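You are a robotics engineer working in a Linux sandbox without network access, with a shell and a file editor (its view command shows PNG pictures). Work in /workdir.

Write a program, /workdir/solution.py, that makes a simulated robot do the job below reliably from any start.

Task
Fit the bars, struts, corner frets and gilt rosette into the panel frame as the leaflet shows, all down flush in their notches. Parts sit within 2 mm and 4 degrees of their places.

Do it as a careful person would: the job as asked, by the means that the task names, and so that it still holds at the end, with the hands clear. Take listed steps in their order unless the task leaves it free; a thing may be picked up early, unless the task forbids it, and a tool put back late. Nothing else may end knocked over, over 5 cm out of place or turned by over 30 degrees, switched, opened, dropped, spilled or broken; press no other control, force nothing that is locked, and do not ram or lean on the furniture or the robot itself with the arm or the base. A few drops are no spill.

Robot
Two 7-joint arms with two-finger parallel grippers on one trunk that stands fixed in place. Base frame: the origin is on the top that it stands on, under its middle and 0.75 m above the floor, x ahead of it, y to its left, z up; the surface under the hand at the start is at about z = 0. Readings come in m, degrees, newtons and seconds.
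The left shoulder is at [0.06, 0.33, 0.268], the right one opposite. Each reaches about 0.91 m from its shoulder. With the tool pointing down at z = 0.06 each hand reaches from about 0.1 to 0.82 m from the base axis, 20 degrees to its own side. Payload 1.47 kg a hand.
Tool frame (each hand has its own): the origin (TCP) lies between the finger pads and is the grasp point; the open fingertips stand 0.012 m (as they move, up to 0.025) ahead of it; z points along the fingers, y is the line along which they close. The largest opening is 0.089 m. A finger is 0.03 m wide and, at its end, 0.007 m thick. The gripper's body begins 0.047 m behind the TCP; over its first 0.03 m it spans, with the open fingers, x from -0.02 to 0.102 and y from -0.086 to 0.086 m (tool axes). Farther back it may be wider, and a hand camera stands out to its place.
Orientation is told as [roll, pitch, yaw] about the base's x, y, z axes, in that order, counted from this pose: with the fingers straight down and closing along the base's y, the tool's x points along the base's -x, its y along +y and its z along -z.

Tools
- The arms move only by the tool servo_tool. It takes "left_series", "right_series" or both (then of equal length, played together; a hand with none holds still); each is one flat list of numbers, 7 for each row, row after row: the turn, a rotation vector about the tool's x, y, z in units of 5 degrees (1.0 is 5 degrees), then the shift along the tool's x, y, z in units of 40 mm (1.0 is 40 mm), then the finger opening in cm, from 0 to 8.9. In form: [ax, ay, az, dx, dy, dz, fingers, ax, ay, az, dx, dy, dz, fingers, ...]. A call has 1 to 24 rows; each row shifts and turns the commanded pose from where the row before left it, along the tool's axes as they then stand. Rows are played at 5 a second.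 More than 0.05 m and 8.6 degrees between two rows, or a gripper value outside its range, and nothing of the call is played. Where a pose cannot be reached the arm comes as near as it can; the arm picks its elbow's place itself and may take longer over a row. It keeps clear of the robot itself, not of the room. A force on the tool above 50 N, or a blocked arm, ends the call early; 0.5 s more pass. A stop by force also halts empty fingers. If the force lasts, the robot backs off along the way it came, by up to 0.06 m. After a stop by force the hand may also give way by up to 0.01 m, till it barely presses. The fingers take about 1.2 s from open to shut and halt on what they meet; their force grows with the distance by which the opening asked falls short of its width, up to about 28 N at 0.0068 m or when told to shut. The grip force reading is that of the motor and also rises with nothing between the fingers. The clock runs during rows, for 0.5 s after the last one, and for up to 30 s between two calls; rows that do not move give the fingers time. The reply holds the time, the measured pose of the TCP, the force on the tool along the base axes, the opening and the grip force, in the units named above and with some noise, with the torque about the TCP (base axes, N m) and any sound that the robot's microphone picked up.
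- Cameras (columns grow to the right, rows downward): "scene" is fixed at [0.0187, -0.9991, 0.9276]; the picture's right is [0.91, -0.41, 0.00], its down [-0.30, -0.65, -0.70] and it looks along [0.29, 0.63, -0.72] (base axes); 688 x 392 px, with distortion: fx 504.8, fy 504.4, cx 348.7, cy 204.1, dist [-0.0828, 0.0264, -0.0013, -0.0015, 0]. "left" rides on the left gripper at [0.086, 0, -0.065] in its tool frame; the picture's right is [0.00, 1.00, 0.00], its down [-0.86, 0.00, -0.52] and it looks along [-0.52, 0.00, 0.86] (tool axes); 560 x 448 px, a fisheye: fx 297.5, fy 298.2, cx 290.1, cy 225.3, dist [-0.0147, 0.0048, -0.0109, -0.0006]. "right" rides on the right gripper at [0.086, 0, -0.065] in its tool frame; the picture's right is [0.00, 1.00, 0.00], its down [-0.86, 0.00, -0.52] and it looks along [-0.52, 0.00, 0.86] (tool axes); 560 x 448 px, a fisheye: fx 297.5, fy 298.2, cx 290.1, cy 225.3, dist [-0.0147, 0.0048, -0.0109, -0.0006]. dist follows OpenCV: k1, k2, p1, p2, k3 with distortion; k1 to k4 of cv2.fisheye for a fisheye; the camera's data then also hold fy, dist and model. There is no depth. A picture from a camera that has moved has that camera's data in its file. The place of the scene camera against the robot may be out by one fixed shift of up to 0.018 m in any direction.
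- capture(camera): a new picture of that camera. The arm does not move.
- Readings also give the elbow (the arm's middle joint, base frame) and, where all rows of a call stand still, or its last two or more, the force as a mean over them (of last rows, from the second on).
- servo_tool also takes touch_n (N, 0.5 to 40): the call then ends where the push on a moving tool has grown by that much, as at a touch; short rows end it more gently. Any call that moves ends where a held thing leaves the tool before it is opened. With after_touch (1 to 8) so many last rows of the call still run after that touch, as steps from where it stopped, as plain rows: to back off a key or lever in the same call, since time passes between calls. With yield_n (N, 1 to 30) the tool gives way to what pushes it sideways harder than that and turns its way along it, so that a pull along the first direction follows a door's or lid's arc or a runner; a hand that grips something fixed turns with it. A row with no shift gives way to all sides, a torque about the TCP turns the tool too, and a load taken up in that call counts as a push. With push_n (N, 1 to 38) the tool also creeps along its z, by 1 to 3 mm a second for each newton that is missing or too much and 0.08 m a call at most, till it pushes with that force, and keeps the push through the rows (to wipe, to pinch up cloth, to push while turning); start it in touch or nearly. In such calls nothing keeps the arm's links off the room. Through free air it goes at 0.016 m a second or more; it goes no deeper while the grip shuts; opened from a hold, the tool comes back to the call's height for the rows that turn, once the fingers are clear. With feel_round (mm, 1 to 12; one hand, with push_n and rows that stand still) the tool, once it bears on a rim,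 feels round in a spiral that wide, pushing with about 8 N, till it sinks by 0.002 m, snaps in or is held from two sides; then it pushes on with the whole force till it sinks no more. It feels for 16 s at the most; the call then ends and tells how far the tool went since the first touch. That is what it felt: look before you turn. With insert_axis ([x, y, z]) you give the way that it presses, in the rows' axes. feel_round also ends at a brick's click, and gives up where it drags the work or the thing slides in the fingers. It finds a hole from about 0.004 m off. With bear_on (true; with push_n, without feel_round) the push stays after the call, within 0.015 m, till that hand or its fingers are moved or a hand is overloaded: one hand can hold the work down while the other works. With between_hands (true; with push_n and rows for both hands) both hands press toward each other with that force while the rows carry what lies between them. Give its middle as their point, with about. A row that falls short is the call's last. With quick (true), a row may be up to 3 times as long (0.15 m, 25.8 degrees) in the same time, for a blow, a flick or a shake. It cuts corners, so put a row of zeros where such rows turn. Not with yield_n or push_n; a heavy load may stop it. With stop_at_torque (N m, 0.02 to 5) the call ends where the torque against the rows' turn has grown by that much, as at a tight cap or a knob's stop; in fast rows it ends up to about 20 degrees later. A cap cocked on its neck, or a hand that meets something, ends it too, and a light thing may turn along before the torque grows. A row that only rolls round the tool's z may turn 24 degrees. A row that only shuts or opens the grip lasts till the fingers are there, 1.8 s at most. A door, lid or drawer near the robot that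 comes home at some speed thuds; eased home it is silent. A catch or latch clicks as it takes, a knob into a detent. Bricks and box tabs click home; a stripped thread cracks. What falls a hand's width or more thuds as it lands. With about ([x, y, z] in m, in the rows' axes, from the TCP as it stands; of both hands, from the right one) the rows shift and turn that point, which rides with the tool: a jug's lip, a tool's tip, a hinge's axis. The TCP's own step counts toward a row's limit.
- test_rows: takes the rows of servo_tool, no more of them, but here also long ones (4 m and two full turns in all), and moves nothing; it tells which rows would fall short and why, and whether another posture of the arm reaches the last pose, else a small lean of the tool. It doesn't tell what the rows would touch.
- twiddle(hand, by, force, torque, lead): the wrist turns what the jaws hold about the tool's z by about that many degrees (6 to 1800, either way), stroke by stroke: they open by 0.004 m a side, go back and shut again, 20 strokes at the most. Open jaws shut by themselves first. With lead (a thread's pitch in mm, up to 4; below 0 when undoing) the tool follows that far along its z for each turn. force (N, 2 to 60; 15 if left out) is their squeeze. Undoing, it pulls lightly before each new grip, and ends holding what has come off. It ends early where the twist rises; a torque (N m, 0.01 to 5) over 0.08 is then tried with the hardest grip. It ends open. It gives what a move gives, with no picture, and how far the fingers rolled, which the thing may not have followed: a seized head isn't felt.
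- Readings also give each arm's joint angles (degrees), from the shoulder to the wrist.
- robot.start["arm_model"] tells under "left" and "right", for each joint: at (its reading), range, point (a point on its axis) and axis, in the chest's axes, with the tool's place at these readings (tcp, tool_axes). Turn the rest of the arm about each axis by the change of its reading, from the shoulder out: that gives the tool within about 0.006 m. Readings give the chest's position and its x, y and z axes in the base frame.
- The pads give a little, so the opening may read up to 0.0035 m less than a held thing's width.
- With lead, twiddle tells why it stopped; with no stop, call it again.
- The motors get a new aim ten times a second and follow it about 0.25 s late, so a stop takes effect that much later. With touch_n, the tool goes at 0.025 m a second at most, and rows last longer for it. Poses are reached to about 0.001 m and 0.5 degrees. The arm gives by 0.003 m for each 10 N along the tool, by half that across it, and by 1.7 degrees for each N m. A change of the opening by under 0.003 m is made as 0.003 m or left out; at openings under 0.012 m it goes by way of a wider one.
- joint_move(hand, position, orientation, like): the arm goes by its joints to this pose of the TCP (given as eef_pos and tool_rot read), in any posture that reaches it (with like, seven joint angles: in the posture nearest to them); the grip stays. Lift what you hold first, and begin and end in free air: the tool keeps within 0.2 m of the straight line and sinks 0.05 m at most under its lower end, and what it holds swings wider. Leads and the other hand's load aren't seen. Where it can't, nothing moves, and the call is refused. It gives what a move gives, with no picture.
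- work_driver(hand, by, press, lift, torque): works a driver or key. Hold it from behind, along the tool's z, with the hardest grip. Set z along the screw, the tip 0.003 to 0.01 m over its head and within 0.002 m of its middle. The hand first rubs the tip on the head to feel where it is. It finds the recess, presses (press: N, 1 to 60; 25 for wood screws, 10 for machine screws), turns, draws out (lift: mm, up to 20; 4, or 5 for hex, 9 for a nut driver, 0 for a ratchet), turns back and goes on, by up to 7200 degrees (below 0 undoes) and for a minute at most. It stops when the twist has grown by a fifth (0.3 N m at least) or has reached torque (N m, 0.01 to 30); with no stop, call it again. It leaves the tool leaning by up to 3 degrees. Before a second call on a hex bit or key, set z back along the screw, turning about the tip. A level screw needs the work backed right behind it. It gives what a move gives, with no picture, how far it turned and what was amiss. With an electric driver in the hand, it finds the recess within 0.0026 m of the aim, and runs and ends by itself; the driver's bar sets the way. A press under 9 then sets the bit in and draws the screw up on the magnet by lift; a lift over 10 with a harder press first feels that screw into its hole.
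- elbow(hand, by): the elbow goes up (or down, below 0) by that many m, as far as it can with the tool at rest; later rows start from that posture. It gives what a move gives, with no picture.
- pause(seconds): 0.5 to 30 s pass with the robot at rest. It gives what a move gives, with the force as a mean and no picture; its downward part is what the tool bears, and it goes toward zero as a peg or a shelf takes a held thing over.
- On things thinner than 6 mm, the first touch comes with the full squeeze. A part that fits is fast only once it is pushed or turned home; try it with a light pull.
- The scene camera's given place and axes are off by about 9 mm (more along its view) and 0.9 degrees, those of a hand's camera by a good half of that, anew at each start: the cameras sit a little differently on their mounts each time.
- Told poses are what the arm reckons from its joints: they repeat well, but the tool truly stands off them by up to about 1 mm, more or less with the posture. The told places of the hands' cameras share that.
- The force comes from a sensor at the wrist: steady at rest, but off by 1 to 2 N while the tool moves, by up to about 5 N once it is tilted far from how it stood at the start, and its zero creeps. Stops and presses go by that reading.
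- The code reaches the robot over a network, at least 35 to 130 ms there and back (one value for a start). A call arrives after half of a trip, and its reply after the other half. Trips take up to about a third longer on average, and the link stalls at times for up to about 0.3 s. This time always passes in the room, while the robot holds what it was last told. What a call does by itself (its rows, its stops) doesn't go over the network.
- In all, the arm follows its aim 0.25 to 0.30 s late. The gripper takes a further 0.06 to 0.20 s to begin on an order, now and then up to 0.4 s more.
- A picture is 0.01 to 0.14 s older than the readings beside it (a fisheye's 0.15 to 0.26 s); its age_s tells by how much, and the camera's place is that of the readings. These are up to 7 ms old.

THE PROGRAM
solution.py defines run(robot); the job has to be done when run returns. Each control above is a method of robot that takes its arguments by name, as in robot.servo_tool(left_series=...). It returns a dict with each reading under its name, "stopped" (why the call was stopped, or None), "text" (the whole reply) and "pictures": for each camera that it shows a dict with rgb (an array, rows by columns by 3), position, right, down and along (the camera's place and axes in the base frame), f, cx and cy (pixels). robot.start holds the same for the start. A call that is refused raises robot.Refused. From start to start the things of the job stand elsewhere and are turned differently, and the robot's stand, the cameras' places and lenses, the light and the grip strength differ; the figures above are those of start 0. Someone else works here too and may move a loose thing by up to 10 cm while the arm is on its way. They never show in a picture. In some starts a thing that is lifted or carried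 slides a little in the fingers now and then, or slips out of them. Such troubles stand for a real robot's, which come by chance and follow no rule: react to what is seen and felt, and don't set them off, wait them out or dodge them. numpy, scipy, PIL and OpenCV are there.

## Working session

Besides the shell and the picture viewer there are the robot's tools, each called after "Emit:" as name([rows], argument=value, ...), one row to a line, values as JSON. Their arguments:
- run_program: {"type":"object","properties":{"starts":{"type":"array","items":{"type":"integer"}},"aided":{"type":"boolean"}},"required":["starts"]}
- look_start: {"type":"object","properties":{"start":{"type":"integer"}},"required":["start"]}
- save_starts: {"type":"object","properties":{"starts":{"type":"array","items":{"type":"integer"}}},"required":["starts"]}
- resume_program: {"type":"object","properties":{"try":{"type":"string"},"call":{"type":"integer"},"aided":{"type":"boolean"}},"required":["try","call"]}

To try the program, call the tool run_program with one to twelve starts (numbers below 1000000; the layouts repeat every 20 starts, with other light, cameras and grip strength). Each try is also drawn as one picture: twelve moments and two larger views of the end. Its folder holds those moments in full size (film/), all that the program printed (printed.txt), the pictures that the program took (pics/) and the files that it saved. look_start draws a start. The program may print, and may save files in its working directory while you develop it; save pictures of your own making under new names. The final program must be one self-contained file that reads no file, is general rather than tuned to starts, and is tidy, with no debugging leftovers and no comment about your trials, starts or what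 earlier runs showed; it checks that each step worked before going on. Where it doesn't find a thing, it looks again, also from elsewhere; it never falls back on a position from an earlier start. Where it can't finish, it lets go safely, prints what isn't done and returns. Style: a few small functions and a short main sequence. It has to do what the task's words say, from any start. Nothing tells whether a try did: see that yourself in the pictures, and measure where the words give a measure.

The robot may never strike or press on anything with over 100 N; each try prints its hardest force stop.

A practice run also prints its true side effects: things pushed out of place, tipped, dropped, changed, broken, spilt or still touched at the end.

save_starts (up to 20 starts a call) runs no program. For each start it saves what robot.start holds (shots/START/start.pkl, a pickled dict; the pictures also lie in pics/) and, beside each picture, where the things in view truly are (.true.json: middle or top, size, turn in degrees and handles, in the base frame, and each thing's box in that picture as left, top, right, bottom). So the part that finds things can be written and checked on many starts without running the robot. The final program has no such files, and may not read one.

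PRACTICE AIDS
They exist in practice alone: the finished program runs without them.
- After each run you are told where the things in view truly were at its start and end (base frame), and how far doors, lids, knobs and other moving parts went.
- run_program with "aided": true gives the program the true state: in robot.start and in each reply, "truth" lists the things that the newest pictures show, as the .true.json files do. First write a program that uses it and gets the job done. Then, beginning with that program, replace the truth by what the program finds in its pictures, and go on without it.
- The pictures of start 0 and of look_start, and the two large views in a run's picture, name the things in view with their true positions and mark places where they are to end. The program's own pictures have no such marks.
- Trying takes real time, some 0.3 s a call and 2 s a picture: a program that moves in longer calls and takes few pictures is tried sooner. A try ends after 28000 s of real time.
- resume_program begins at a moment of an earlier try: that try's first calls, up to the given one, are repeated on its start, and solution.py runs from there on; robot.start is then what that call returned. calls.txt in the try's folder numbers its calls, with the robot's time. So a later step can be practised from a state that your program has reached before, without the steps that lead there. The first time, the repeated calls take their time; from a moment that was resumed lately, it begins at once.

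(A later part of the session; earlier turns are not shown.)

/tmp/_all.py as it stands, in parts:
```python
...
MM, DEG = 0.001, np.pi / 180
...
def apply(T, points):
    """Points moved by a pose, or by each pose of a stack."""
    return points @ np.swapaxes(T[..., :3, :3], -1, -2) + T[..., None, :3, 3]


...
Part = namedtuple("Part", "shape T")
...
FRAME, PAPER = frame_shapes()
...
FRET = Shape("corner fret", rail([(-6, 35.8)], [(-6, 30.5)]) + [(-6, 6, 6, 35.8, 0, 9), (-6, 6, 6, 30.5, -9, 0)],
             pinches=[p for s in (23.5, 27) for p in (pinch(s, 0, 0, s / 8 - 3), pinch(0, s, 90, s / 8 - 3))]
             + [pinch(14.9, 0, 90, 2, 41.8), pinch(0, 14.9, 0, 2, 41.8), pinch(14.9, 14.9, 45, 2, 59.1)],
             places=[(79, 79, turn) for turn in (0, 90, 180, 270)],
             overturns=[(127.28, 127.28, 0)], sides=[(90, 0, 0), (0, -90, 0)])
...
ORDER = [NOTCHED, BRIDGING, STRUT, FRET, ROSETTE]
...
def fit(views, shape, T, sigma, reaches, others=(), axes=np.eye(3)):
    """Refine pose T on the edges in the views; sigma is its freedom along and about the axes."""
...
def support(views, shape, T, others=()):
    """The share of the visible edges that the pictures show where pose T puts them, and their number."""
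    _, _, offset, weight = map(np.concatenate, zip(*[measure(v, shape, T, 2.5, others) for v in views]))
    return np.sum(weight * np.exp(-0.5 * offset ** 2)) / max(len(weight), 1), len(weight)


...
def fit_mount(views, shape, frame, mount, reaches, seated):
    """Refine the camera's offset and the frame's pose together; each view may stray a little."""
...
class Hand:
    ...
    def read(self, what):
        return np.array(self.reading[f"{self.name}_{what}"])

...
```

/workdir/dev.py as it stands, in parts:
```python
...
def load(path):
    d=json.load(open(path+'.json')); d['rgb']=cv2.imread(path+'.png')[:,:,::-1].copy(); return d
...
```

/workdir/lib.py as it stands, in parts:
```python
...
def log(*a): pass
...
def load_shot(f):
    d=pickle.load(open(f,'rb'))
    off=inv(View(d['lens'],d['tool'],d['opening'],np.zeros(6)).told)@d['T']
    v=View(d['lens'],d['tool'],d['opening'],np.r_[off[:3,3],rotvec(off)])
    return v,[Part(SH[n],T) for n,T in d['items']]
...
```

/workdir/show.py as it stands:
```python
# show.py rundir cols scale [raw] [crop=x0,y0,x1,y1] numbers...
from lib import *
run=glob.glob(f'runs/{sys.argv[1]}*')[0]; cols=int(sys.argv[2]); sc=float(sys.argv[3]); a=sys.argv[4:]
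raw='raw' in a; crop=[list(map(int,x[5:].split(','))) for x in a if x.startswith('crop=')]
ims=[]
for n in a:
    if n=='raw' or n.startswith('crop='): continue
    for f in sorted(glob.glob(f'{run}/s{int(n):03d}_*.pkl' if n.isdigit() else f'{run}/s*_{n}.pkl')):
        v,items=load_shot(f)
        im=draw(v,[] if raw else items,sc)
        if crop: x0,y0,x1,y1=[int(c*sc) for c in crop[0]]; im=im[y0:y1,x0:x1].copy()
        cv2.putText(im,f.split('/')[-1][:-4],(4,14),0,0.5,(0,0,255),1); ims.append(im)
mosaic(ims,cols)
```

```bash
cd /workdir; for s in 44 45; do echo == $s; grep -E "^=====|SETBACK|^placed|^down|^calib|flush True.*(stray [2-9]|stray [0-9][0-9])" runs/012_start$s/log.txt | sed 's/width 0.012 //; s/  */ /g' | cut -c1-150 | tail -n +14; done
```

```text
== 44
placed height -0.013 [ 0.88 -0.32 -0.01] [ 0. -0. -0.18] 0.682
SETBACK the left hand finds no strut to take 8.2
calibrate right [ 3.37 2.4 -3.94] [387.21 -25.76 25.07] [-0. 0. -0.03] [0.66, 0.71, 0.78, 0.74, 0.76, 0.75]
===== strut seat cost 0.679 open 0.024 lift 0.0 tips [-0. 0. -5.] [-0. 0. -1.] at [ 498.27 -322.74 20.94] [0. 0. 1.] t 216.5
down lift 0.0 at [ 0.07 0.37 17.06]
down lift 0.0 at [-0.33 0.19 8.26]
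down lift 0.0 at [-0.36 -0.27 1.76]
down lift 0.0 at [-0.13 0.07 1.66]
down lift 0.0 at [0.2 0.14 0.66]
placed height 0.347 [ 0.89 -0.04 0. ] [0. 0. 0.07] 0.783
===== strut seat cost 1.009 open 0.024 lift 0.0 tips [ 0. 0. -5.] [ 0. 0. -1.] at [ 492.51 -205.69 20.83] [-0. -0. 1.] t 276.5
down lift 0.0 at [-0.09 0.04 15.4 ]
down lift 0.0 at [ 0.27 -0.45 8.7 ]
down lift 0.0 at [0.08 0.08 0.11]
placed height -0.032 [-1.67 0.09 -0. ] [ 0. 0. -0.1] 0.732
===== strut seat cost 1.346 open 0.024 lift 0.0 tips [ 0. 0. -5.] [ 0. 0. -1.] at [ 485.72 -262.81 20.75] [-0. 0. 1.] t 316.1
down lift 0.0 at [-0.43 -0.45 6.63]
down lift 0.0 at [-0.37 0.16 0.13]
placed height 0.063 [ 0.08 0.36 -0.01] [-0. 0. -0.25] 0.763
===== strut seat cost 5.691 open 0.024 lift 0.0 tips [ 1.35 0. -1.86] [ 0.21 0. -0.98] at [ 532.49 -389.87 20.92] [0. 0. 1.] t 346.6
down lift 0.0 at [-0.01 0.63 7.6 ]
down lift 0.0 at [-0.32 -0.22 -0.52]
placed height -0.045 [-2.01 -0.38 -0.02] [ 0. 0. -0.06] 0.728
===== corner fret seat cost 5.558 open 0.024 lift 0.003 tips [24.35 0. 2.69] [ 0.42 0. -0.91] at [ 354.48 -217.8 20.74] [-0. -0. 1.] t 377.8
SETBACK the fingers met something 394.1
calibrate right [ 3.41 2.4 -3.74] [387.72 -25.07 25.04] [-0. 0. -0.05] [0.67, 0.71, 0.76, 0.73, 0.75, 0.75]
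===== corner fret seat cost 5.355 open 0.024 lift 0.003 tips [ 0. 24.35 2.69] [ 0. 0.42 -0.91] at [ 235.6 -251.91 20.67] [ 0. -0. 1.] t 439.6
down lift 3.0 at [ 0.09 0.14 17.7 ]
down lift 3.0 at [ 0.23 -0.99 16.59]
down lift 3.0 at [ 0.67 -1.01 8.26]
down lift 3.0 at [ 0.96 -0.54 8.26]
down lift 3.0 at [ 1.22 -0.56 7.74]
down lift 3.0 at [ 1.17 -0.64 7.86]
down lift 3.0 at [ 0.31 -0.89 16.11]
down lift 3.0 at [-0.17 -0.3 8.65]
down lift 3.0 at [-0.35 -0.33 5.54]
down lift 3.0 at [-0.38 -0.39 5.41]
down lift 3.0 at [-0.34 -0.37 5.16]
down lift 3.0 at [-0.23 -0.64 4.67]
SETBACK the corner fret does not go in 539.3
calibrate right [ 3.18 2.44 -4.19] [387.7 -27.49 25.09] [0. 0. 0.33] [0.64, 0.72, 0.75, 0.73, 0.75, 0.74]
===== corner fret seat cost 5.902 open 0.024 lift 0.003 tips [ 0. 24.35 2.69] [ 0. 0.42 -0.91] at [ 402.62 -281.09 21.06] [ 0. -0. 1.] t 592.7
down lift 3.0 at [-0.04 0.07 3.48]
placed height 0.059 [ 0.06 -0.22 0.02] [ 0. -0. 0.19] 0.862
===== corner fret seat cost 5.922 open 0.024 lift 0.003 tips [ 0. 24.35 2.69] [ 0. 0.42 -0.91] at [ 474.7 -236.7 20.94] [ 0. -0. 1.] t 635.2
down lift 3.0 at [-0. 0.32 3.94]
placed height -0.195 [ 0.54 -0.05 0.01] [0. 0. 0.44] 0.883
===== corner fret seat cost 5.944 open 0.024 lift 0.003 tips [24.35 -0. 2.69] [ 0.42 -0. -0.91] at [ 354.42 -218.13 20.89] [-0. -0. 1.] t 667.7
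SETBACK the fingers met something 678.8
calibrate right [ 3.3 2.57 -4.28] [387.1 -27.19 25.08] [-0. 0. 0.59] [0.64, 0.69, 0.75, 0.7, 0.76, 0.73]
 flush True notched bar [-0.04 0.1 -1.24] [0.35 0.75 0.21] stray 2.796 0.663
 flush True strut [-0.43 2.62 0.62] [13.78 -0.57 -0.25] stray 5.026 0.628
SETBACK the right hand finds no notched bar to take 177.9
calibrate left [1.37 3.82 6.27] [387.53 -27.13 24.97] [-0. -0. 0.44] [0.67, 0.66, 0.73, 0.69, 0.72, 0.71]
SETBACK the left hand finds no corner fret to take 726.1
== 45
SETBACK the left hand finds no strut to take 8.2
calibrate right [-0.91 -0.06 1.89] [387.35 24.07 25.12] [-0. -0. 0.02] [0.6, 0.66, 0.72, 0.65, 0.67, 0.65]
===== strut seat cost 0.469 open 0.024 lift 0.0 tips [ 0. -0. -5.] [ 0. -0. -1.] at [ 459.36 -341.62 20.98] [-0. 0. 1.] t 216.1
down lift 0.0 at [0.42 0.1 6.56]
down lift 0.0 at [-0.52 0.01 -0.33]
placed height -0.492 [ 0.51 0.4 -0. ] [-0. -0. -0.02] 0.786
===== strut seat cost 1.392 open 0.024 lift 0.0 tips [ 7. 0. -5.] [ 0. 0. -1.] at [ 492.12 -155.38 21. ] [-0. -0. 1.] t 262.9
down lift 0.0 at [ 0.08 -0.12 7. ]
down lift 0.0 at [0.04 0.36 0.17]
placed height 0.109 [-0.37 0.53 0.01] [ 0. -0. 0.2] 0.71
===== strut seat cost 6.648 open 0.02 lift 0.0 tips [0. 0. 4.5] [-0. -0. -1.] at [ 491.57 -255.69 20.98] [0. 0. 1.] t 298.0
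down lift 0.0 at [0.31 0.06 8.4 ]
down lift 0.0 at [ 0.21 -0. 7.8 ]
down lift 0.0 at [-0.81 0.14 -0.19]
placed height -0.056 [ 0.11 0.74 -0.01] [-0. -0. -0.51] 0.806
===== strut seat cost 0.8 open 0.024 lift 0.0 tips [-0. -0. -5.] [-0. -0. -1.] at [ 464.22 -281.54 20.91] [ 0. -0. 1.] t 337.8
down lift 0.0 at [0.47 0.11 6.98]
down lift 0.0 at [-0.39 0.18 -0.63]
placed height -0.475 [ 0.71 -0.13 0. ] [-0. 0. 0.02] 0.813
===== corner fret seat cost 5.307 open 0.024 lift 0.003 tips [-0. 24.35 2.69] [-0. 0.42 -0.91] at [ 316.12 -169.78 20.91] [-0. -0. 1.] t 371.1
down lift 3.0 at [ 0.15 -0.81 8.1 ]
down lift 3.0 at [0.23 1.04 2.72]
placed height -0.261 [0.7 0.02 0.01] [0. 0. 0.45] 0.797
===== corner fret seat cost 5.345 open 0.024 lift 0.003 tips [-0. 24.35 2.69] [-0. 0.42 -0.91] at [ 402.22 -231.09 20.91] [ 0. -0. 1.] t 412.5
SETBACK the fingers met something 424.6
calibrate right [-0.89 0.16 1.7 ] [387.44 24.55 25.08] [-0. -0. 0.1] [0.61, 0.64, 0.7, 0.66, 0.66, 0.65]
 flush True notched bar [ 0.7 0.02 -0.74] [1.16 0.75 0.01] stray 2.438 0.603
===== corner fret seat cost 5.588 open 0.024 lift 0.003 tips [24.35 0. 2.69] [ 0.42 0. -0.91] at [ 234.28 -202.46 21.03] [ 0. -0. 1.] t 468.5
SETBACK the fingers met something 487.4
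calibrate right [-0.71 0.1 1.8 ] [387.17 24.64 25.07] [-0. -0. 0.02] [0.63, 0.64, 0.72, 0.66, 0.67, 0.66]
 flush True notched bar [ 0.77 -0.04 -0.87] [ 0.79 0.6 -0.03] stray 2.273 0.641
===== corner fret seat cost 5.892 open 0.024 lift 0.003 tips [24.35 0. 2.69] [ 0.42 0. -0.91] at [ 402.54 -230.77 21.03] [ 0. -0. 1.] t 530.6
SETBACK the fingers met something 545.5
calibrate right [-0.66 0.22 1.9 ] [387.27 24.36 25.03] [-0. -0. -0.02] [0.62, 0.65, 0.71, 0.65, 0.68, 0.65]
 flush True strut [-0.47 -2.52 1.12] [-14.49 -0.56 -0.17] stray 5.331 0.616
===== strut seat cost 0.341 open 0.024 lift 0.0 tips [ 0. -0. -5.] [ 0. -0. -1.] at [386.81 -56.1 25.04] [-0. 0. 1.] t 588.0
down lift 0.0 at [-0.58 -0.52 -0.45]
placed height -0.309 [ 0.33 -0.44 0. ] [0. 0. 0.32] 0.75
===== corner fret seat cost 5.677 open 0.024 lift 0.003 tips [ 0. 24.35 2.69] [ 0. 0.42 -0.91] at [ 402.14 -230.68 21.09] [ 0. -0. 1.] t 622.6
SETBACK the fingers met something 631.4
calibrate right [-0.71 0.2 1.94] [387.15 24.56 25.08] [-0. -0. 0.01] [0.64, 0.64, 0.7, 0.65, 0.67, 0.65]
===== corner fret seat cost 6.145 open 0.024 lift 0.003 tips [24.35 0. 2.69] [ 0.42 0. -0.91] at [ 401.88 -230.85 21. ] [0. 0. 1.] t 675.2
SETBACK the fingers met something 694.0
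```

```bash
cd /workdir && for s in 46 49 51 55; do echo == $s; grep -E "^=====|SETBACK|^placed|^down|flush True.*(stray (2.[5-9]|[3-9])|stray [0-9][0-9])" runs/012_start$s/log.txt | sed 's/width 0.012 //; s/  */ /g; s/-0\. /0 /g; s/0\. /0 /g' | awk '/^down/{printf "%s", " |" $5 " " $6 " " $7 " " $8; next} /^placed/{print " => " $3, $4,$5,$6,$7; next} {printf "\n%s", substr($0,1,125)}' | grep -v "^$"; done
```

```text
== 46
===== notched bar seat cost 0.525 open 0.024 lift 0.0 tips [-21. 0 -5.] [ 0 0 -1.] at [398.42 109.15 20.63] [0 0 1.] t 49.6 |[-0.31 -0.12 -1.34]  => -0.034 [-0.48 -0.23 -0.07] [0
===== notched bar seat cost 0.912 open 0.024 lift 0.0 tips [-21. 0 -5.] [ 0 0 -1.] at [472.11 218.94 21.01] [0 0 1.] t 96.9 |[-0.29 -0.3 -0.49]  => 0.064 [-0.25 -0.56 -0.05] [0
===== bridging bar seat cost 0.532 open 0.024 lift 0.0 tips [-15. 0 -5.] [ 0 0 -1.] at [362.69 182.12 20.98] [0 0 1.] t 124.1 |[-0.06 0.05 -0.75]  => -0.015 [-1.2 -0.17 -0.01] [
===== bridging bar seat cost 0.626 open 0.024 lift 0.0 tips [-15. 0 -5.] [ 0 0 -1.] at [409.17 258.99 20.99] [0 0 1.] t 152.2 |[-0.26 0.03 -0.71]  => 0.26 [-0.07 -0.24 -0.02] [
SETBACK the left hand finds no strut to take 3.2
===== strut seat cost 0.387 open 0.024 lift 0.0 tips [ 0 0 -5.] [ 0 0 -1.] at [ 417.46 -302.63 20.88] [0 0 1.] t 224.2 |[-0.04 0.12 8.11]  |[ 0.15 -0.06 0.21] => 0.274 [ 0.6 0.37 -0.01]
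===== strut seat cost 2.003 open 0.024 lift 0.0 tips [12.5 0 -5. ] [0 0 -1.] at [ 493.37 -255.19 20.92] [ 0 0 1.] t 280.3 |[ 0.02 -0.16 14.77] |[-0.01 -0.02 -0.48]  => 0.186 [-0.66 -0.06 0 ]
===== strut seat cost 2.047 open 0.024 lift 0.0 tips [ 0 0 -5.] [ 0 0 -1.] at [ 446.34 -448.24 20.84] [0 0 1.] t 313.4 |[-0.11 0.19 7.69]  |[-0.14 -0.51 -0.02]  => -0.145 [ 0.47 -0.43 -0.01]
===== strut seat cost 3.669 open 0.024 lift 0.0 tips [0 0 -5.] [0 0 -1.] at [ 529.74 -379.16 20.89] [ 0 0 1.] t 346.6 |[-0.41 0.58 8.63]  |[-0.62 -0.19 0.62]  => 0.503 [-0.35 -0.39 0 ]
===== corner fret seat cost 5.489 open 0.024 lift 0.003 tips [24.35 0 2.69] [ 0.42 0 -0.91] at [ 373.65 -250 20.76] [0 0 1.] 
SETBACK the fingers met something 397.9
 flush True notched bar [-0.17 -0.19 -1.18] [-0.34 0.72 0.14] stray 2.655 0.56
 flush True strut [-0.41 1.98 0.36] [12.87 -1.08 -0.49] stray 4.386 0.564
 flush True strut [-0.24 -1.09 0.14] [-6.32 -1.8 -0.55] stray 2.671 0.528
SETBACK the right hand finds no notched bar to take 184.9
SETBACK the left hand finds no corner fret to take 474.5
 flush True strut [-0.57 1.96 0.57] [12.41 -1.1 -0.43] stray 4.259 0.571
===== strut seat cost 1.397 open 0.024 lift 0.0 tips [-7. 0 -2.] [0 0 -1.] at [388.84 3.76 24.94] [0 0 1.] t 576.6 |[ 0.03 -0.19 0.11] => 0.641 [-0.87 -0.22 0 ]
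===== corner fret seat cost 6.022 open 0.024 lift 0.003 tips [24.35 0 2.69] [ 0.42 0 -0.91] at [ 493.36 -310.78 21.09] [0 0 1
SETBACK the fingers met something 640.6
 flush True strut [-0.75 1.86 0.63] [12.36 -1.35 -0.25] stray 4.147 0.56
 flush True strut [-0.39 -1.88 0.69] [-12.32 -1.53 -0.58] stray 4.544 0.58
===== strut seat cost 0.578 open 0.024 lift 0.0 tips [0 0 -5.] [0 0 -1.] at [ 389.13 -153.31 25. ] [ 0 0 1.] t 682.0 |[-0.57 -0.42 -0.61]  => 0.111 [ 0.41 -0.48 -0.01]
===== strut seat cost 0.27 open 0.024 lift 0.0 tips [0 0 -5.] [0 0 -1.] at [388.89 3.51 24.98] [ 0 0 1.] t 736.0 |[0.22 0.06 8.19]  |[ 0.05 -0.21 7.99] |[ 0.72 -0.31 7.89] |[ 1.54 -1.11 7.98] |[ 1.98 -0.64 7.88] |[ 2.48 -0.79 7.19] |[ 0.43 -0.42 7.38] |[-0.01 0.28 6.28]  |[-1.28 0.18 -0.12]  => -0.239 [-0.38 0.08 0 ]
===== corner fret seat cost 5.821 open 0.024 lift 0.003 tips [24.35 0 2.69] [ 0.42 0 -0.91] at [ 373.67 -250.27 20.76] [0 0 1
SETBACK the fingers met something 831.0
== 49
===== notched bar seat cost 0.387 open 0.024 lift 0.0 tips [21. 0 -5.] [ 0 0 -1.] at [397.88 259.58 20.66] [0 0 1.] t 54.5 |[0.52 0.27 5.07]  |[ 0.25 -0.59 0.05] => 0.199 [ 0.56 -0.61 -0.04]
===== notched bar seat cost 0.804 open 0.024 lift 0.0 tips [-21. 0 -5.] [0 0 -1.] at [398.14 159.61 20.45] [0 0 1.] t 97.8
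SETBACK the fingers met something 104.5
===== notched bar seat cost 1.962 open 0.02 lift 0.0 tips [-21. 0 -5.] [ 0 0 -1.] at [332.67 178.48 20.43] [0 0 1.] t 146.5 |[-0.19 -0.22 -0.4 ] => 0.427 [-0.07 -0.36 -0.03] [0
===== bridging bar seat cost 1.339 open 0.024 lift 0.0 tips [15. 0 -5.] [0 0 -1.] at [389.1 210.05 20.91] [ 0 0 1.] t 183.7 |[ 0.34 -0.11 -0.12] => 0.765 [ 0.72 0.36 -0.01]
===== bridging bar seat cost 1.402 open 0.024 lift 0.0 tips [15. 0 -5.] [ 0 0 -1.] at [409.41 309.91 21.13] [0 0 1.] t 210.7 |[ 0.52 -0.18 0.4 => 0.817 [ 0.66 -0.03 0
SETBACK the left hand finds no strut to take 8.2
===== strut seat cost 0.529 open 0.024 lift 0.0 tips [ 0 0 -5.] [ 0 0 -1.] at [ 487.89 -386.7 20.83] [0 0 1.] t 282.4 |[-0.18 -0.6 9.45]  |[ 1.16 -0.19 7.56] |[ 0.77 -0.05 1.75] |[ 0.48 -0.02 1.36] |[ 0.08 -0.21 1.46] |[-0.02 -0.21 1.26]  |[-1.3 -0.86 9.43]  |[ 0.36 -0.94 9.23] |[ 0.41 -0.37 7.32] |[ 0.59 -0.51 6.73] |[ 0.56 -0.21 4.82] |[ 0.13 -0.31 3.72]
SETBACK the strut does not go in 393.7
SETBACK the frame is not to be seen 488.4
SETBACK the frame is not to be seen 570.7
SETBACK the frame is not to be seen 653.2
== 51
===== notched bar seat cost 0.446 open 0.024 lift 0.0 tips [-21. 0 -5.] [ 0 0 -1.] at [397.98 209.27 20.61] [0 0 1.] t 56.4 |[-0.42 0.06 -0.34]  => 0.164 [-0.17 -0.47 -0.07] [0
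===== notched bar seat cost 10.173 open 0.02 lift 0.0 tips [62. 0 4.5] [0 0 -1.] at [427.61 336.64 20.47] [0 0 1.] t 96.0 |[-0.19 0.12 4.96]  |[-1.11 -0.18 0.01]  => 0.403 [ 1.13 0.31 -0.06]
===== bridging bar seat cost 0.763 open 0.024 lift 0.0 tips [15. 0 -5.] [0 0 -1.] at [408.2 359.24 20.52] [0 0 1.] t 132.5 |[-0.28 0.1 6.49]  |[-0.22 0.34 0.94]  => 0.062 [ 0.69 0.77 -0.01]
===== bridging bar seat cost 1.29 open 0.024 lift 0.0 tips [-15. 0 -2.] [ 0 0 -1.] at [388.01 259.38 20.22] [0 0 1.] t 167.2 |[-0.16 -0.03 4.79]  |[-0.05 -0.46 -0.48]  => 0.676 [-0.53 -0.96 -0.02] [
SETBACK the left hand finds no strut to take 8.3
 flush True notched bar [-0.07 0.2 -1.44] [0.53 0.53 0 ] stray 2.546 0.638
SETBACK the right hand finds no notched bar to take 204.6
SETBACK the left hand finds no strut to take 254.1
 flush True notched bar [-0.06 0.21 -1.7 ] [0.4 0.98 0.21] stray 3.734 0.602
SETBACK the right hand finds no notched bar to take 300.7
SETBACK the left hand finds no strut to take 350.8
===== strut seat cost 1.719 open 0.024 lift 0.0 tips [-12.5 0 -5. ] [0 0 -1.] at [ 494. -276.78 20.86] [0 0 1.] t 438.1 |[-0.06 0.02 7.34]  |[ 0.05 -0.15 0.21] => -0.031 [ 0.41 -0.21 0
===== strut seat cost 3.671 open 0.024 lift 0.0 tips [ 6.02 0 -0.87] [-0.21 0 -0.98] at [ 491.78 -141.72 20.77] [0 0 1.] t 47 |[-0.26 0.07 0.01]  => -0.071 [-0.16 -0.48 -0.01] [0
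===== strut seat cost 3.016 open 0.024 lift 0.0 tips [ 0 0 -2.] [ 0 0 -1.] at [ 459.87 -345.88 21.01] [0 0 1.] t 504.9 |[0.11 0.49 7.9 ] |[-0.19 -0.4 -0.1 ] => 0.139 [-1.33 -0.26 -0.02] [0
===== strut seat cost 4.325 open 0.024 lift 0.0 tips [11.81 0 -0.06] [-0.21 0 -0.98] at [ 519.8 -222.81 20.86] [0 0 1.] t 537 |[-0.47 0.41 -0.32]  => -0.07 [-0.77 0.17 0 ]
===== corner fret seat cost 5.425 open 0.024 lift 0.003 tips [24.35 0 2.69] [ 0.42 0 -0.91] at [ 290.78 -127.67 20.78] [ 0 0 
SETBACK the fingers met something 580.3
== 55
===== notched bar seat cost 0.339 open 0.024 lift 0.0 tips [-21. 0 -5.] [ 0 0 -1.] at [346.77 308.81 20.66] [0 0 1.] t 54.6 |[ 0.04 -0.5 -0.43] => 0.254 [-0.54 -0.55 -0.06] [0
===== notched bar seat cost 0.479 open 0.024 lift 0.0 tips [-21. 0 -5.] [ 0 0 -1.] at [346.68 208.97 20.56] [0 0 1.] t 93.2
SETBACK the left hand fell short of its goal 106.2
===== notched bar seat cost 0.784 open 0.024 lift 0.0 tips [21.94 0 -4.95] [ 0.1 0 -1. ] at [374.47 45.17 33.56] [-0.1 0.02 0 |[-0.09 0.18 -1.08]  => -0.019 [ 1.04 0.33 -0.04]
===== bridging bar seat cost 0.754 open 0.024 lift 0.0 tips [15. 0 -5.] [ 0 0 -1.] at [336.99 258.83 20.66] [0 0 1.] t 195.6 |[ 0.08 -0.26 6.55] |[ 0.14 0.05 -0.04] => 0.131 [-0.03 0.22 -0.01] [
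===== bridging bar seat cost 1.568 open 0.024 lift 0.0 tips [15. 0 -2.] [ 0 0 -1.] at [356.06 358.86 20.7 ] [0 0 1.] t 228.7 |[ 0.28 -0.09 -0.68] => 0.132 [ 0.75 0.31 -0.02]
SETBACK the left hand finds no strut to take 8.2
===== strut seat cost 0.868 open 0.024 lift 0.0 tips [0 0 -5.] [0 0 -1.] at [ 442.23 -254.25 21.02] [0 0 1.] t 299.3 |[ 0.52 -0.09 15.57] |[-0.78 -0.11 7.37]  |[-1.09 -0.21 -0.73]  => -0.93 [ 0.65 -0.06 -0.01]
===== strut seat cost 0.945 open 0.024 lift 0.0 tips [0 0 -5.] [0 0 -1.] at [ 441.48 -154.33 21.18] [ 0 0 1.] t 351.2 |[-0.08 0.54 5.41]  |[ 0.43 0.2 -0.49] => -1.078 [-1.3 0.04 -0.01] [0
===== strut seat cost 1.511 open 0.024 lift 0.0 tips [ 0 0 -5.] [ 0 0 -1.] at [ 347.34 -249.26 21.08] [0 0 1.] t 382.8 |[ 0.12 -0.08 7.45] |[-1.15 -0.28 -0.65]  => -1.067 [-0.05 -0.59 -0.01] [
===== strut seat cost 1.694 open 0.024 lift 0.0 tips [-12.5 0 -5. ] [0 0 -1.] at [ 441.83 -204.44 21.04] [ 0 0 1.] t 414.6 |[-0.47 -0.56 6.78]  |[-0.04 -1. 1.55]  |[ 0.02 -0.96 0.26] => -0.878 [ 1.09 -0.37 -0.01]
===== corner fret seat cost 5.919 open 0.024 lift 0.003 tips [0 24.35 2.69] [0 0.42 -0.91] at [ 202.81 -162.36 21.08] [0 0 1. |[ 0.38 -0.43 7.95] |[0.38 1.38 3.09]  => -0.884 [ 0.15 0.12 0
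===== corner fret seat cost 5.373 open 0.024 lift 0.003 tips [24.35 0 2.69] [ 0.42 0 -0.91] at [ 391.9 -330.58 21.02] [0 0 1. |[ 1.09 0.18 15.66] |[-0.68 -0.01 7.19]  |[-1.38 -0.4 5.85]  |[-0.94 -0.11 5.98]  |[-1.16 0.04 5.44]  |[-2.19 0.24 5.21]  |[ 1.3 -0.76 6.87] |[0.48 0 6.34]  |[-1.26 0.06 5.76]  |[-2.14 0.43 5.81]  |[-1.63 0.36 5.39]  |[-1.41 0.09 5.83] 
SETBACK the corner fret does not go in 583.5
===== corner fret seat cost 5.919 open 0.024 lift 0.003 tips [24.35 0 2.69] [ 0.42 0 -0.91] at [ 250.08 -335.65 20.89] [ 0 0 
SETBACK the fingers met something 655.0
===== corner fret seat cost 6.026 open 0.024 lift 0.003 tips [24.35 0 2.69] [ 0.42 0 -0.91] at [ 328.85 -191.28 20.91] [ 0 0 
SETBACK the fingers met something 724.5
===== corner fret seat cost 5.921 open 0.024 lift 0.003 tips [24.35 0 2.69] [ 0.42 0 -0.91] at [ 328.35 -191.66 20.98] [0 0 1
SETBACK the fingers met something 788.2
```

```bash
cd /workdir && grep -E "^held|^down|SETBACK|^pick|shot.*(held|pick)" runs/012_start49/log.txt | sed 's/  */ /g' | cut -c1-170 | sed -n '8,12p;30,60p'; echo; for s in 44 55; do grep -B22 "fret does not go in" runs/012_start$s/log.txt >/dev/null; grep -E "^held|SETBACK|shot.*held" runs/012_start$s/log.txt | grep -B6 "fret does not go in" | sed 's/  */ /g' | cut -c1-170; done
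```

```text
down lift 0.0 at [ 0.25 -0.59 0.05]
pick notched bar moved [ 0.36 -0.31 -0. ] [ 0. 0. -0.16] 0.743 232 [(0.74, 33), (0.74, 199)]
 shot 17 pick
SETBACK the fingers met something 104.5
pick notched bar moved [ 0.11 -0.62 0. ] [ 0. 0. -0.06] 0.777 225 [(0.74, 33), (0.78, 192)]
held [ 0.01 0.02 -0.13] [ 0. -0.16 0.01] 0.608 131 [(0.6, 12), (0.61, 119)] frame [ 0.14 0.46 -0.14] [-0.02 -0.02 0.09] 0.629
 shot 40 held
down lift 0.0 at [ 0.52 -0.18 0.4 ]
SETBACK the left hand finds no strut to take 8.2
pick strut moved [ 0.27 0.88 -0.01] [-0. -0. 0.33] 0.777 84 [(0.84, 12), (0.77, 72)]
 shot 54 pick
held [0.27 0.7 0.05] [0.05 0.31 0.17] 0.683 32 [(0.76, 16), (0.61, 16)] frame [-0.61 0.4 -1.09] [-0.03 -0.07 0.15] 0.723
 shot 55 held
held [-0.23 0.19 0.04] [0.02 0.04 0.05] 0.682 34 [(0.73, 16), (0.64, 18)] frame [-0.21 0.43 -0.2 ] [-0.04 -0.02 0.06] 0.721
 shot 56 held
down lift 0.0 at [-0.18 -0.6 9.45]
down lift 0.0 at [ 1.16 -0.19 7.56]
down lift 0.0 at [ 0.77 -0.05 1.75]
down lift 0.0 at [ 0.48 -0.02 1.36]
down lift 0.0 at [ 0.08 -0.21 1.46]
down lift 0.0 at [-0.02 -0.21 1.26]
held [ 0.1 0.37 -0.1 ] [ 0.03 -0.48 0.13] 0.718 35 [(0.74, 16), (0.7, 19)] frame [ 0.89 -1.32 -0.16] [-0.05 -0.01 0.49] 0.725
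 shot 57 held
down lift 0.0 at [-1.3 -0.86 9.43]
down lift 0.0 at [ 0.36 -0.94 9.23]
down lift 0.0 at [ 0.41 -0.37 7.32]
down lift 0.0 at [ 0.59 -0.51 6.73]
down lift 0.0 at [ 0.56 -0.21 4.82]
down lift 0.0 at [ 0.13 -0.31 3.72]
SETBACK the strut does not go in 393.7
SETBACK the frame is not to be seen 488.4
SETBACK the frame is not to be seen 570.7
SETBACK the frame is not to be seen 653.2

held [1.83 0.2 0.28] [-0.06 -0.12 0.02] 0.503 56 [(0.68, 17), (0.42, 39)] frame [ 0.42 -1.39 -0.18] [ 0.01 0.01 -0.01] 0.737
 shot 71 held
held [ 0.72 -0.23 -0.06] [-0. -0.62 0.04] 0.499 55 [(0.66, 16), (0.43, 39)] frame [-0.35 0.22 -0.01] [-0. 0.01 -0.01] 0.735
 shot 72 held
held [-0.72 -0.41 -0.27] [-0.01 -1.25 0.05] 0.593 57 [(0.59, 17), (0.59, 40)] frame [ 0.2 -1.05 -0.05] [0. 0. 0.3] 0.71
 shot 73 held
SETBACK the corner fret does not go in 539.3
held [0.66 0.21 0.07] [ 0.05 0.03 -0.05] 0.48 51 [(0.59, 37), (0.2, 14)] frame [-0.39 -0.62 0.53] [-0.04 0.06 0.11] 0.647
 shot 75 held
held [-0.51 0.35 -0.01] [ 0.01 0.34 -0. ] 0.511 51 [(0.61, 37), (0.24, 14)] frame [ 0. -0.08 0.19] [-0.01 0.03 -0.03] 0.63
 shot 76 held
held [-1.19 0.24 -0.17] [-0.09 -0.32 0.11] 0.453 51 [(0.5, 37), (0.32, 14)] frame [0.64 0.36 0.11] [-0.01 0.03 0.13] 0.663
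 shot 77 held
SETBACK the corner fret does not go in 583.5
```

```bash
cd /workdir && python3 show.py 012_start44 2 2 crop=150,90,430,330 71 73 && cp v/t.png v/a.png && python3 show.py 012_start55 2 2 crop=150,90,430,330 75 77 && python3 -c "
import cv2,numpy as np
cv2.imwrite('v/t.png',np.vstack([cv2.imread('v/a.png'),cv2.imread('v/t.png')]))" ; grep -A8 "shot 17 pick" runs/012_start49/log.txt | cut -c1-220 | head -4;  grep -B1 "fell short" runs/012_start55/log.txt | cut -c1-330; grep -n "stopped" runs/012_start55/calls.txt | head -3
```

```text
   shot 17 pick
   play 2 {} [418.5 159.7  70.2] err [-1.    0.43 -0.25] [-0.2   0.1   0.18] F [-0.1 -0.1  0.2] [ 0.02 -0.03  0.  ] 0.0241 102.7  
   play 8 {'touch_n': 5} [418.7 159.7  55.6] err [-0.8   0.43 15.15] [-0.1  -0.    0.18] F [-0.4  0.   0.9] [0.05 0.01 0.  ] 0.0241 104.5 stopped in row 6 (left hand): the force on the tool changed by as much as was aske
SETBACK the fingers met something 104.5
   play 13 {} [378.5   3.5  74.9] err [-0.06 -0.26  0.29] [0.12 0.01 0.25] F [ 0.1  0.  -0.1] [0.01 0.01 0.  ] 0.0 106.2 stopped in row 13 (left hand): the held thing left the tool; the commanded pose is now the 
SETBACK the left hand fell short of its goal 106.2
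```

View /workdir/v/t.png

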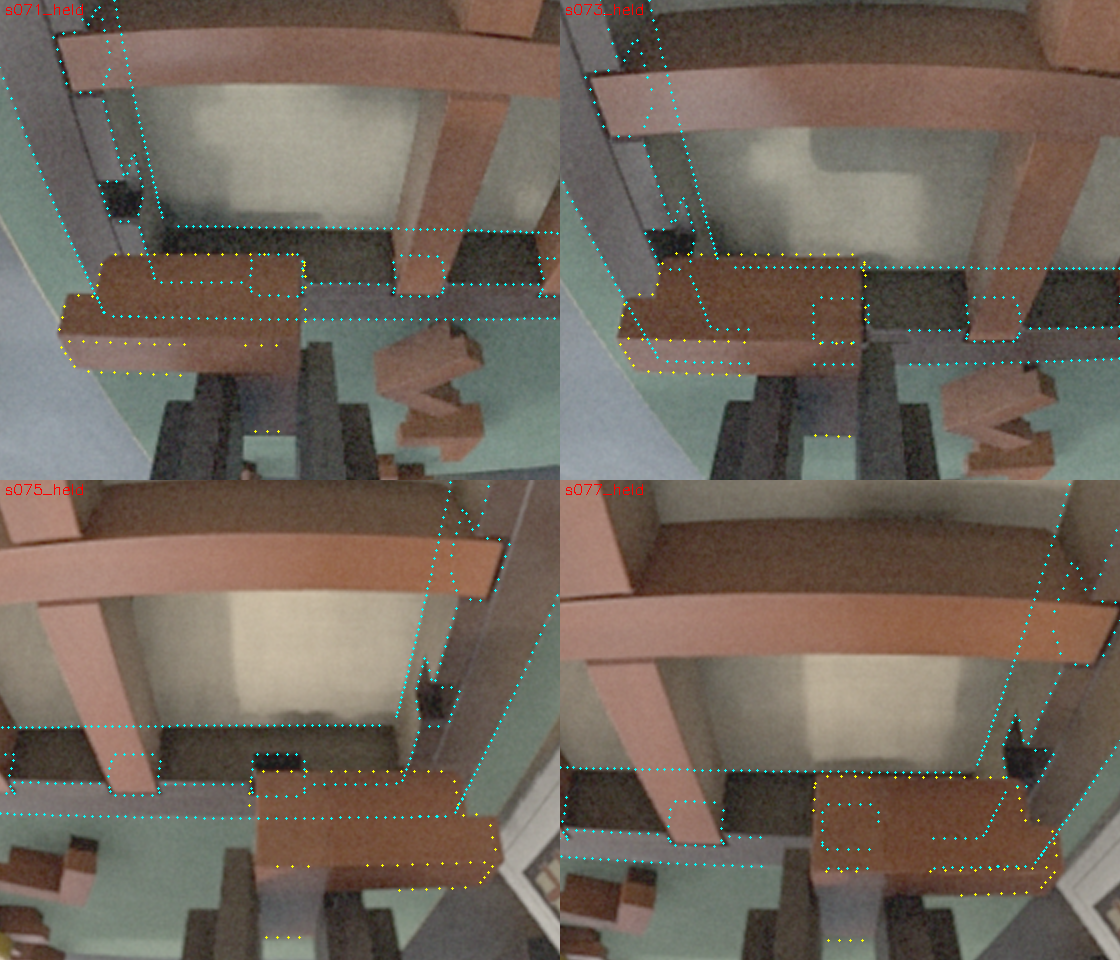

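```bash
cd /workdir && cat > t19.py <<'E'
from lib import *
import re
for run in sorted(glob.glob(f'runs/{sys.argv[1]}*')):
    L=open(run+'/log.txt').read().split('\n'); out=[]; z=None
    for l in L:
        m=re.match(r'   shot (\d+) held',l)
        if m:
            d=pickle.load(open(f'{run}/s{int(m[1]):03d}_held.pkl','rb')); F=d['items'][1][1]; P=d['items'][0][1]
            z=apply(F,(inv(F)@P)[None,:3,3]*[1,1,0])[0,2]*1e3-25; nm=d['items'][0][0][:2]
        if l.startswith('calibrate'): out.append('| '+l.split()[1])
        if l.startswith('placed'): out.append(f"{nm} {z:+.1f}/{float(l.split()[2])+z:+.1f}")
    print(run[-2:],*out)
E
python3 t19.py 012; python3 t19.py 009 | cut -c1-300
```

```text
44 | left no -0.0/+0.0 no +0.3/-0.3 br +0.1/-0.1 br -0.1/-0.1 | right st -0.2/+0.1 st +0.1/+0.1 st +0.1/+0.2 st +0.2/+0.2 | right | right co -0.1/-0.0 co +0.2/-0.0 | right | left
45 | left no +0.2/-0.2 no +0.5/-0.3 br +0.4/+0.0 br +0.3/-0.2 | right st +0.3/-0.2 st -0.1/+0.0 st +0.3/+0.2 st +0.2/-0.3 co +0.1/-0.1 | right | right | right st +0.2/-0.1 | right
46 | left no +0.0/+0.0 no +0.1/+0.2 br +0.2/+0.2 br -0.1/+0.2 | right st +0.0/+0.3 st +0.3/+0.5 st -0.1/-0.2 st -0.5/+0.0 | right | left | right st -0.0/+0.6 | right st +0.3/+0.4 st +0.6/+0.4
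49 | left no +0.3/+0.5 | left no -0.3/+0.1 br -0.7/+0.1 br -0.1/+0.7 | right | right | right | right | right | right | right | right | right | right
51 | left no +0.1/+0.3 no -0.0/+0.4 br +0.0/+0.1 br -0.4/+0.3 | right | left | right | left | right st -0.3/-0.3 st -0.0/-0.1 st -0.1/-0.0 st +0.2/+0.1
55 | left no -0.4/-0.1 | left no +0.1/+0.1 br -0.1/+0.0 br -0.0/+0.1 | right st +1.2/+0.3 st +1.2/+0.1 st +1.1/+0.0 st +0.3/-0.6 co +0.2/-0.7 | right | right | right
24 | left no +0.3/+0.1 no +0.8/+0.2 br +0.4/+0.3 br +0.8/+0.1 | right st +0.6/+0.1 st +1.2/-0.2 st +0.9/+6.7 | right st +1.0/+6.8 | right st +0.9/+6.7 | right | right | right st +1.2/-0.0 st +0.9/-0.1 co +1.0/+7.9 | right | right | right | right | right | right | right | right | right | right | righ
25 | left no +0.4/-0.1 no +0.2/+0.1 br -0.5/-0.3 br -0.5/-0.4 | right st -0.0/-0.1 st -0.3/-0.0 | right | right | right st +0.9/+6.7 | right st +1.2/+6.5 | right st +1.3/+5.1 | right st +1.2/+6.7 | right st +1.2/-0.1 st +1.1/+0.0 co +1.5/+0.2 co +1.6/+8.6 | right | right | right | right | right | ri
```

```bash
cd /workdir && cat > t20.py <<'E'
# flush test statistics
from lib import *
cv2.setNumThreads(1)
def test(views,frame,seated,shape,place):
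    T=frame@place; others=[(s,frame@P) for s,P in seated if norm((P-place)[:3,3])>0.005 or s is not shape]+[(FRAME,frame)]
    seen=fit(views,shape,T,[0.7*MM,0.7*MM,0.3*MM,1e-5,1e-5,0.5*DEG],(4,3,2),others)
    s=[support([v],shape,seen,others) for v in views]
    ends=[]
    import copy
    for sign in (1,-1):
        h=copy.copy(shape); k=shape.edges[:,0,0]-shape.edges[:,0,1]*(shape is FRET); h.edges=shape.edges[k*sign>0]
        ends.append(support(views,h,seen,others)[0])
    return support(views,shape,seen,others)[0],min(ends),norm((seen-T)[:3,3])*1e3
for arg in sys.argv[1:]:
    run,gs=arg.split(':')
    fs=sorted(glob.glob(f'runs/{run}/s*_frame.pkl'))
    groups=[fs[k:k+6] for k in range(0,len(fs),6)]
    for gi in map(int,gs.split(',')):
        L=[load_shot(f) for f in groups[gi]]; views=[l[0] for l in L]; items=L[0][1]
        frame=items[0].T; seated=[Part(p.shape,inv(frame)@p.T) for p in items[1:]]
        good=load_shot(groups[1][0])[1][0].T
        frame,mount=fit_mount(views,PAPER,good,np.zeros(6),(30,18,11,7,4),seated)
        frame,mount=fit_mount(views,FRAME,frame,mount,(4,3,2,1.5),seated)
        yes,no=[],[]
        for shape in ORDER:
            for place in shape.places:
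                r=test(views[1:],frame,seated,shape,place)
                (yes if any(s is shape and norm((P-place)[:3,3])<.005 for s,P in seated) else no).append(f'{shape.name[:1]}{r[0]*100:.0f}/{r[1]*100:.0f}')
        print(run[-2:],gi,'IN',*yes,' OUT',*no,flush=True)
E
export OMP_NUM_THREADS=1 OPENBLAS_NUM_THREADS=1; python3 t20.py 009_start24:2,3,4,7 009_start25:5,6,7,8,9 012_start55:3,5 > /tmp/a & python3 t20.py 012_start44:2,4,5 012_start45:4,5 012_start46:2,3,4,5 012_start51:1,3 >/tmp/b; wait; cat /tmp/a /tmp/b
```

```text
24 2 IN n72/70 n71/68 b74/72 b77/76 s65/63 s72/66  OUT s48/33 s15/12 c20/19 c22/23 c21/22 c16/14 r23/22
24 3 IN n72/72 n71/68 b74/71 b76/75 s65/65 s70/64  OUT s50/35 s14/10 c20/18 c21/21 c20/20 c16/15 r23/22
24 4 IN n72/72 n72/71 b74/73 b75/74 s70/68 s72/65  OUT s20/13 s53/39 c19/18 c22/20 c18/19 c17/14 r23/21
24 7 IN n69/68 n62/60 b72/69 b67/66 s61/61 s66/60 s66/61 s66/60  OUT c20/18 c21/19 c38/37 c17/14 r22/20
25 5 IN n75/74 n65/62 b73/72 b70/65 s68/66 s74/70  OUT s45/34 s14/11 c15/15 c22/22 c19/19 c16/12 r18/17
25 6 IN n74/74 n64/61 b74/71 b70/65 s68/67 s75/71  OUT s43/35 s14/11 c17/17 c22/20 c19/19 c16/13 r19/17
25 7 IN n72/71 n62/59 b72/70 b70/64 s68/67 s73/70  OUT s44/35 s69/64 c17/15 c22/21 c19/19 c16/14 r20/18
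25 8 IN n72/72 n64/63 b73/71 b69/65 s66/66 s72/67  OUT s46/35 s70/66 c17/18 c21/19 c19/19 c16/14 r19/16
25 9 IN n22/17 n18/17 b14/13 b23/22 s12/10 s24/22 s26/26 s16/14 c31/30  OUT c9/9 c22/22 c13/13 r9/9
55 3 IN n70/70 n71/71 b71/68 b74/71 s65/64 s70/66 s70/63 s72/70 c79/77  OUT c19/17 c20/21 c16/15 r21/19
55 5 IN n68/67 n72/72 b74/72 b77/74 s66/66 s69/67 s72/65 s69/67 c80/77  OUT c18/16 c21/22 c17/14 r21/19
44 2 IN n71/69 n68/66 b73/71 b77/74 s69/69 s66/65 s71/65 s70/67  OUT c23/21 c23/23 c21/21 c19/16 r26/23
44 4 IN n71/71 n65/63 b73/70 b76/73 s69/67 s66/63 s71/65 s68/65 c83/83 c84/84  OUT c21/21 c18/17 r26/23
44 5 IN n72/71 b72/70 b76/73 s64/62 s72/68 s69/63 c85/86 c85/85  OUT n68/65 s65/63 c13/13 c16/13 r24/23
45 4 IN n64/64 n62/59 b69/66 b70/66 s58/56 s58/54 s67/62 s66/65 c73/70  OUT c22/22 c22/20 c17/15 r22/20
45 5 IN n64/64 n61/59 b68/66 b70/67 s59/56 s60/57 s66/60 s64/63 c73/71  OUT c21/21 c23/22 c16/13 r21/19
46 2 IN n62/60 n55/54 b64/62 b65/62 s57/57 s55/53 s57/51 s60/59  OUT c17/17 c19/19 c17/17 c14/14 r21/19
46 3 IN n66/66 b67/65 b68/64 s62/61 s69/64  OUT n61/59 s66/64 s70/67 c15/14 c17/18 c19/19 c15/13 r20/20
46 4 IN n61/61 n55/53 b62/58 b64/59 s56/55 s54/51 s60/55 s58/57  OUT c18/19 c19/20 c18/19 c13/12 r22/20
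46 5 IN n61/61 n56/55 b63/60 b65/62 s58/58 s54/50 s57/51 s58/57  OUT c15/15 c19/21 c18/19 c14/12 r21/18
51 1 IN n69/69 n63/62 b70/66 b74/70  OUT s9/5 s18/12 s13/9 s14/8 c18/16 c18/17 c16/15 c13/10 r15/13
51 3 IN n67/67 n60/59 b68/63 b68/64  OUT s9/5 s17/10 s12/8 s13/8 c15/15 c18/19 c15/14 c13/10 r15/15
```

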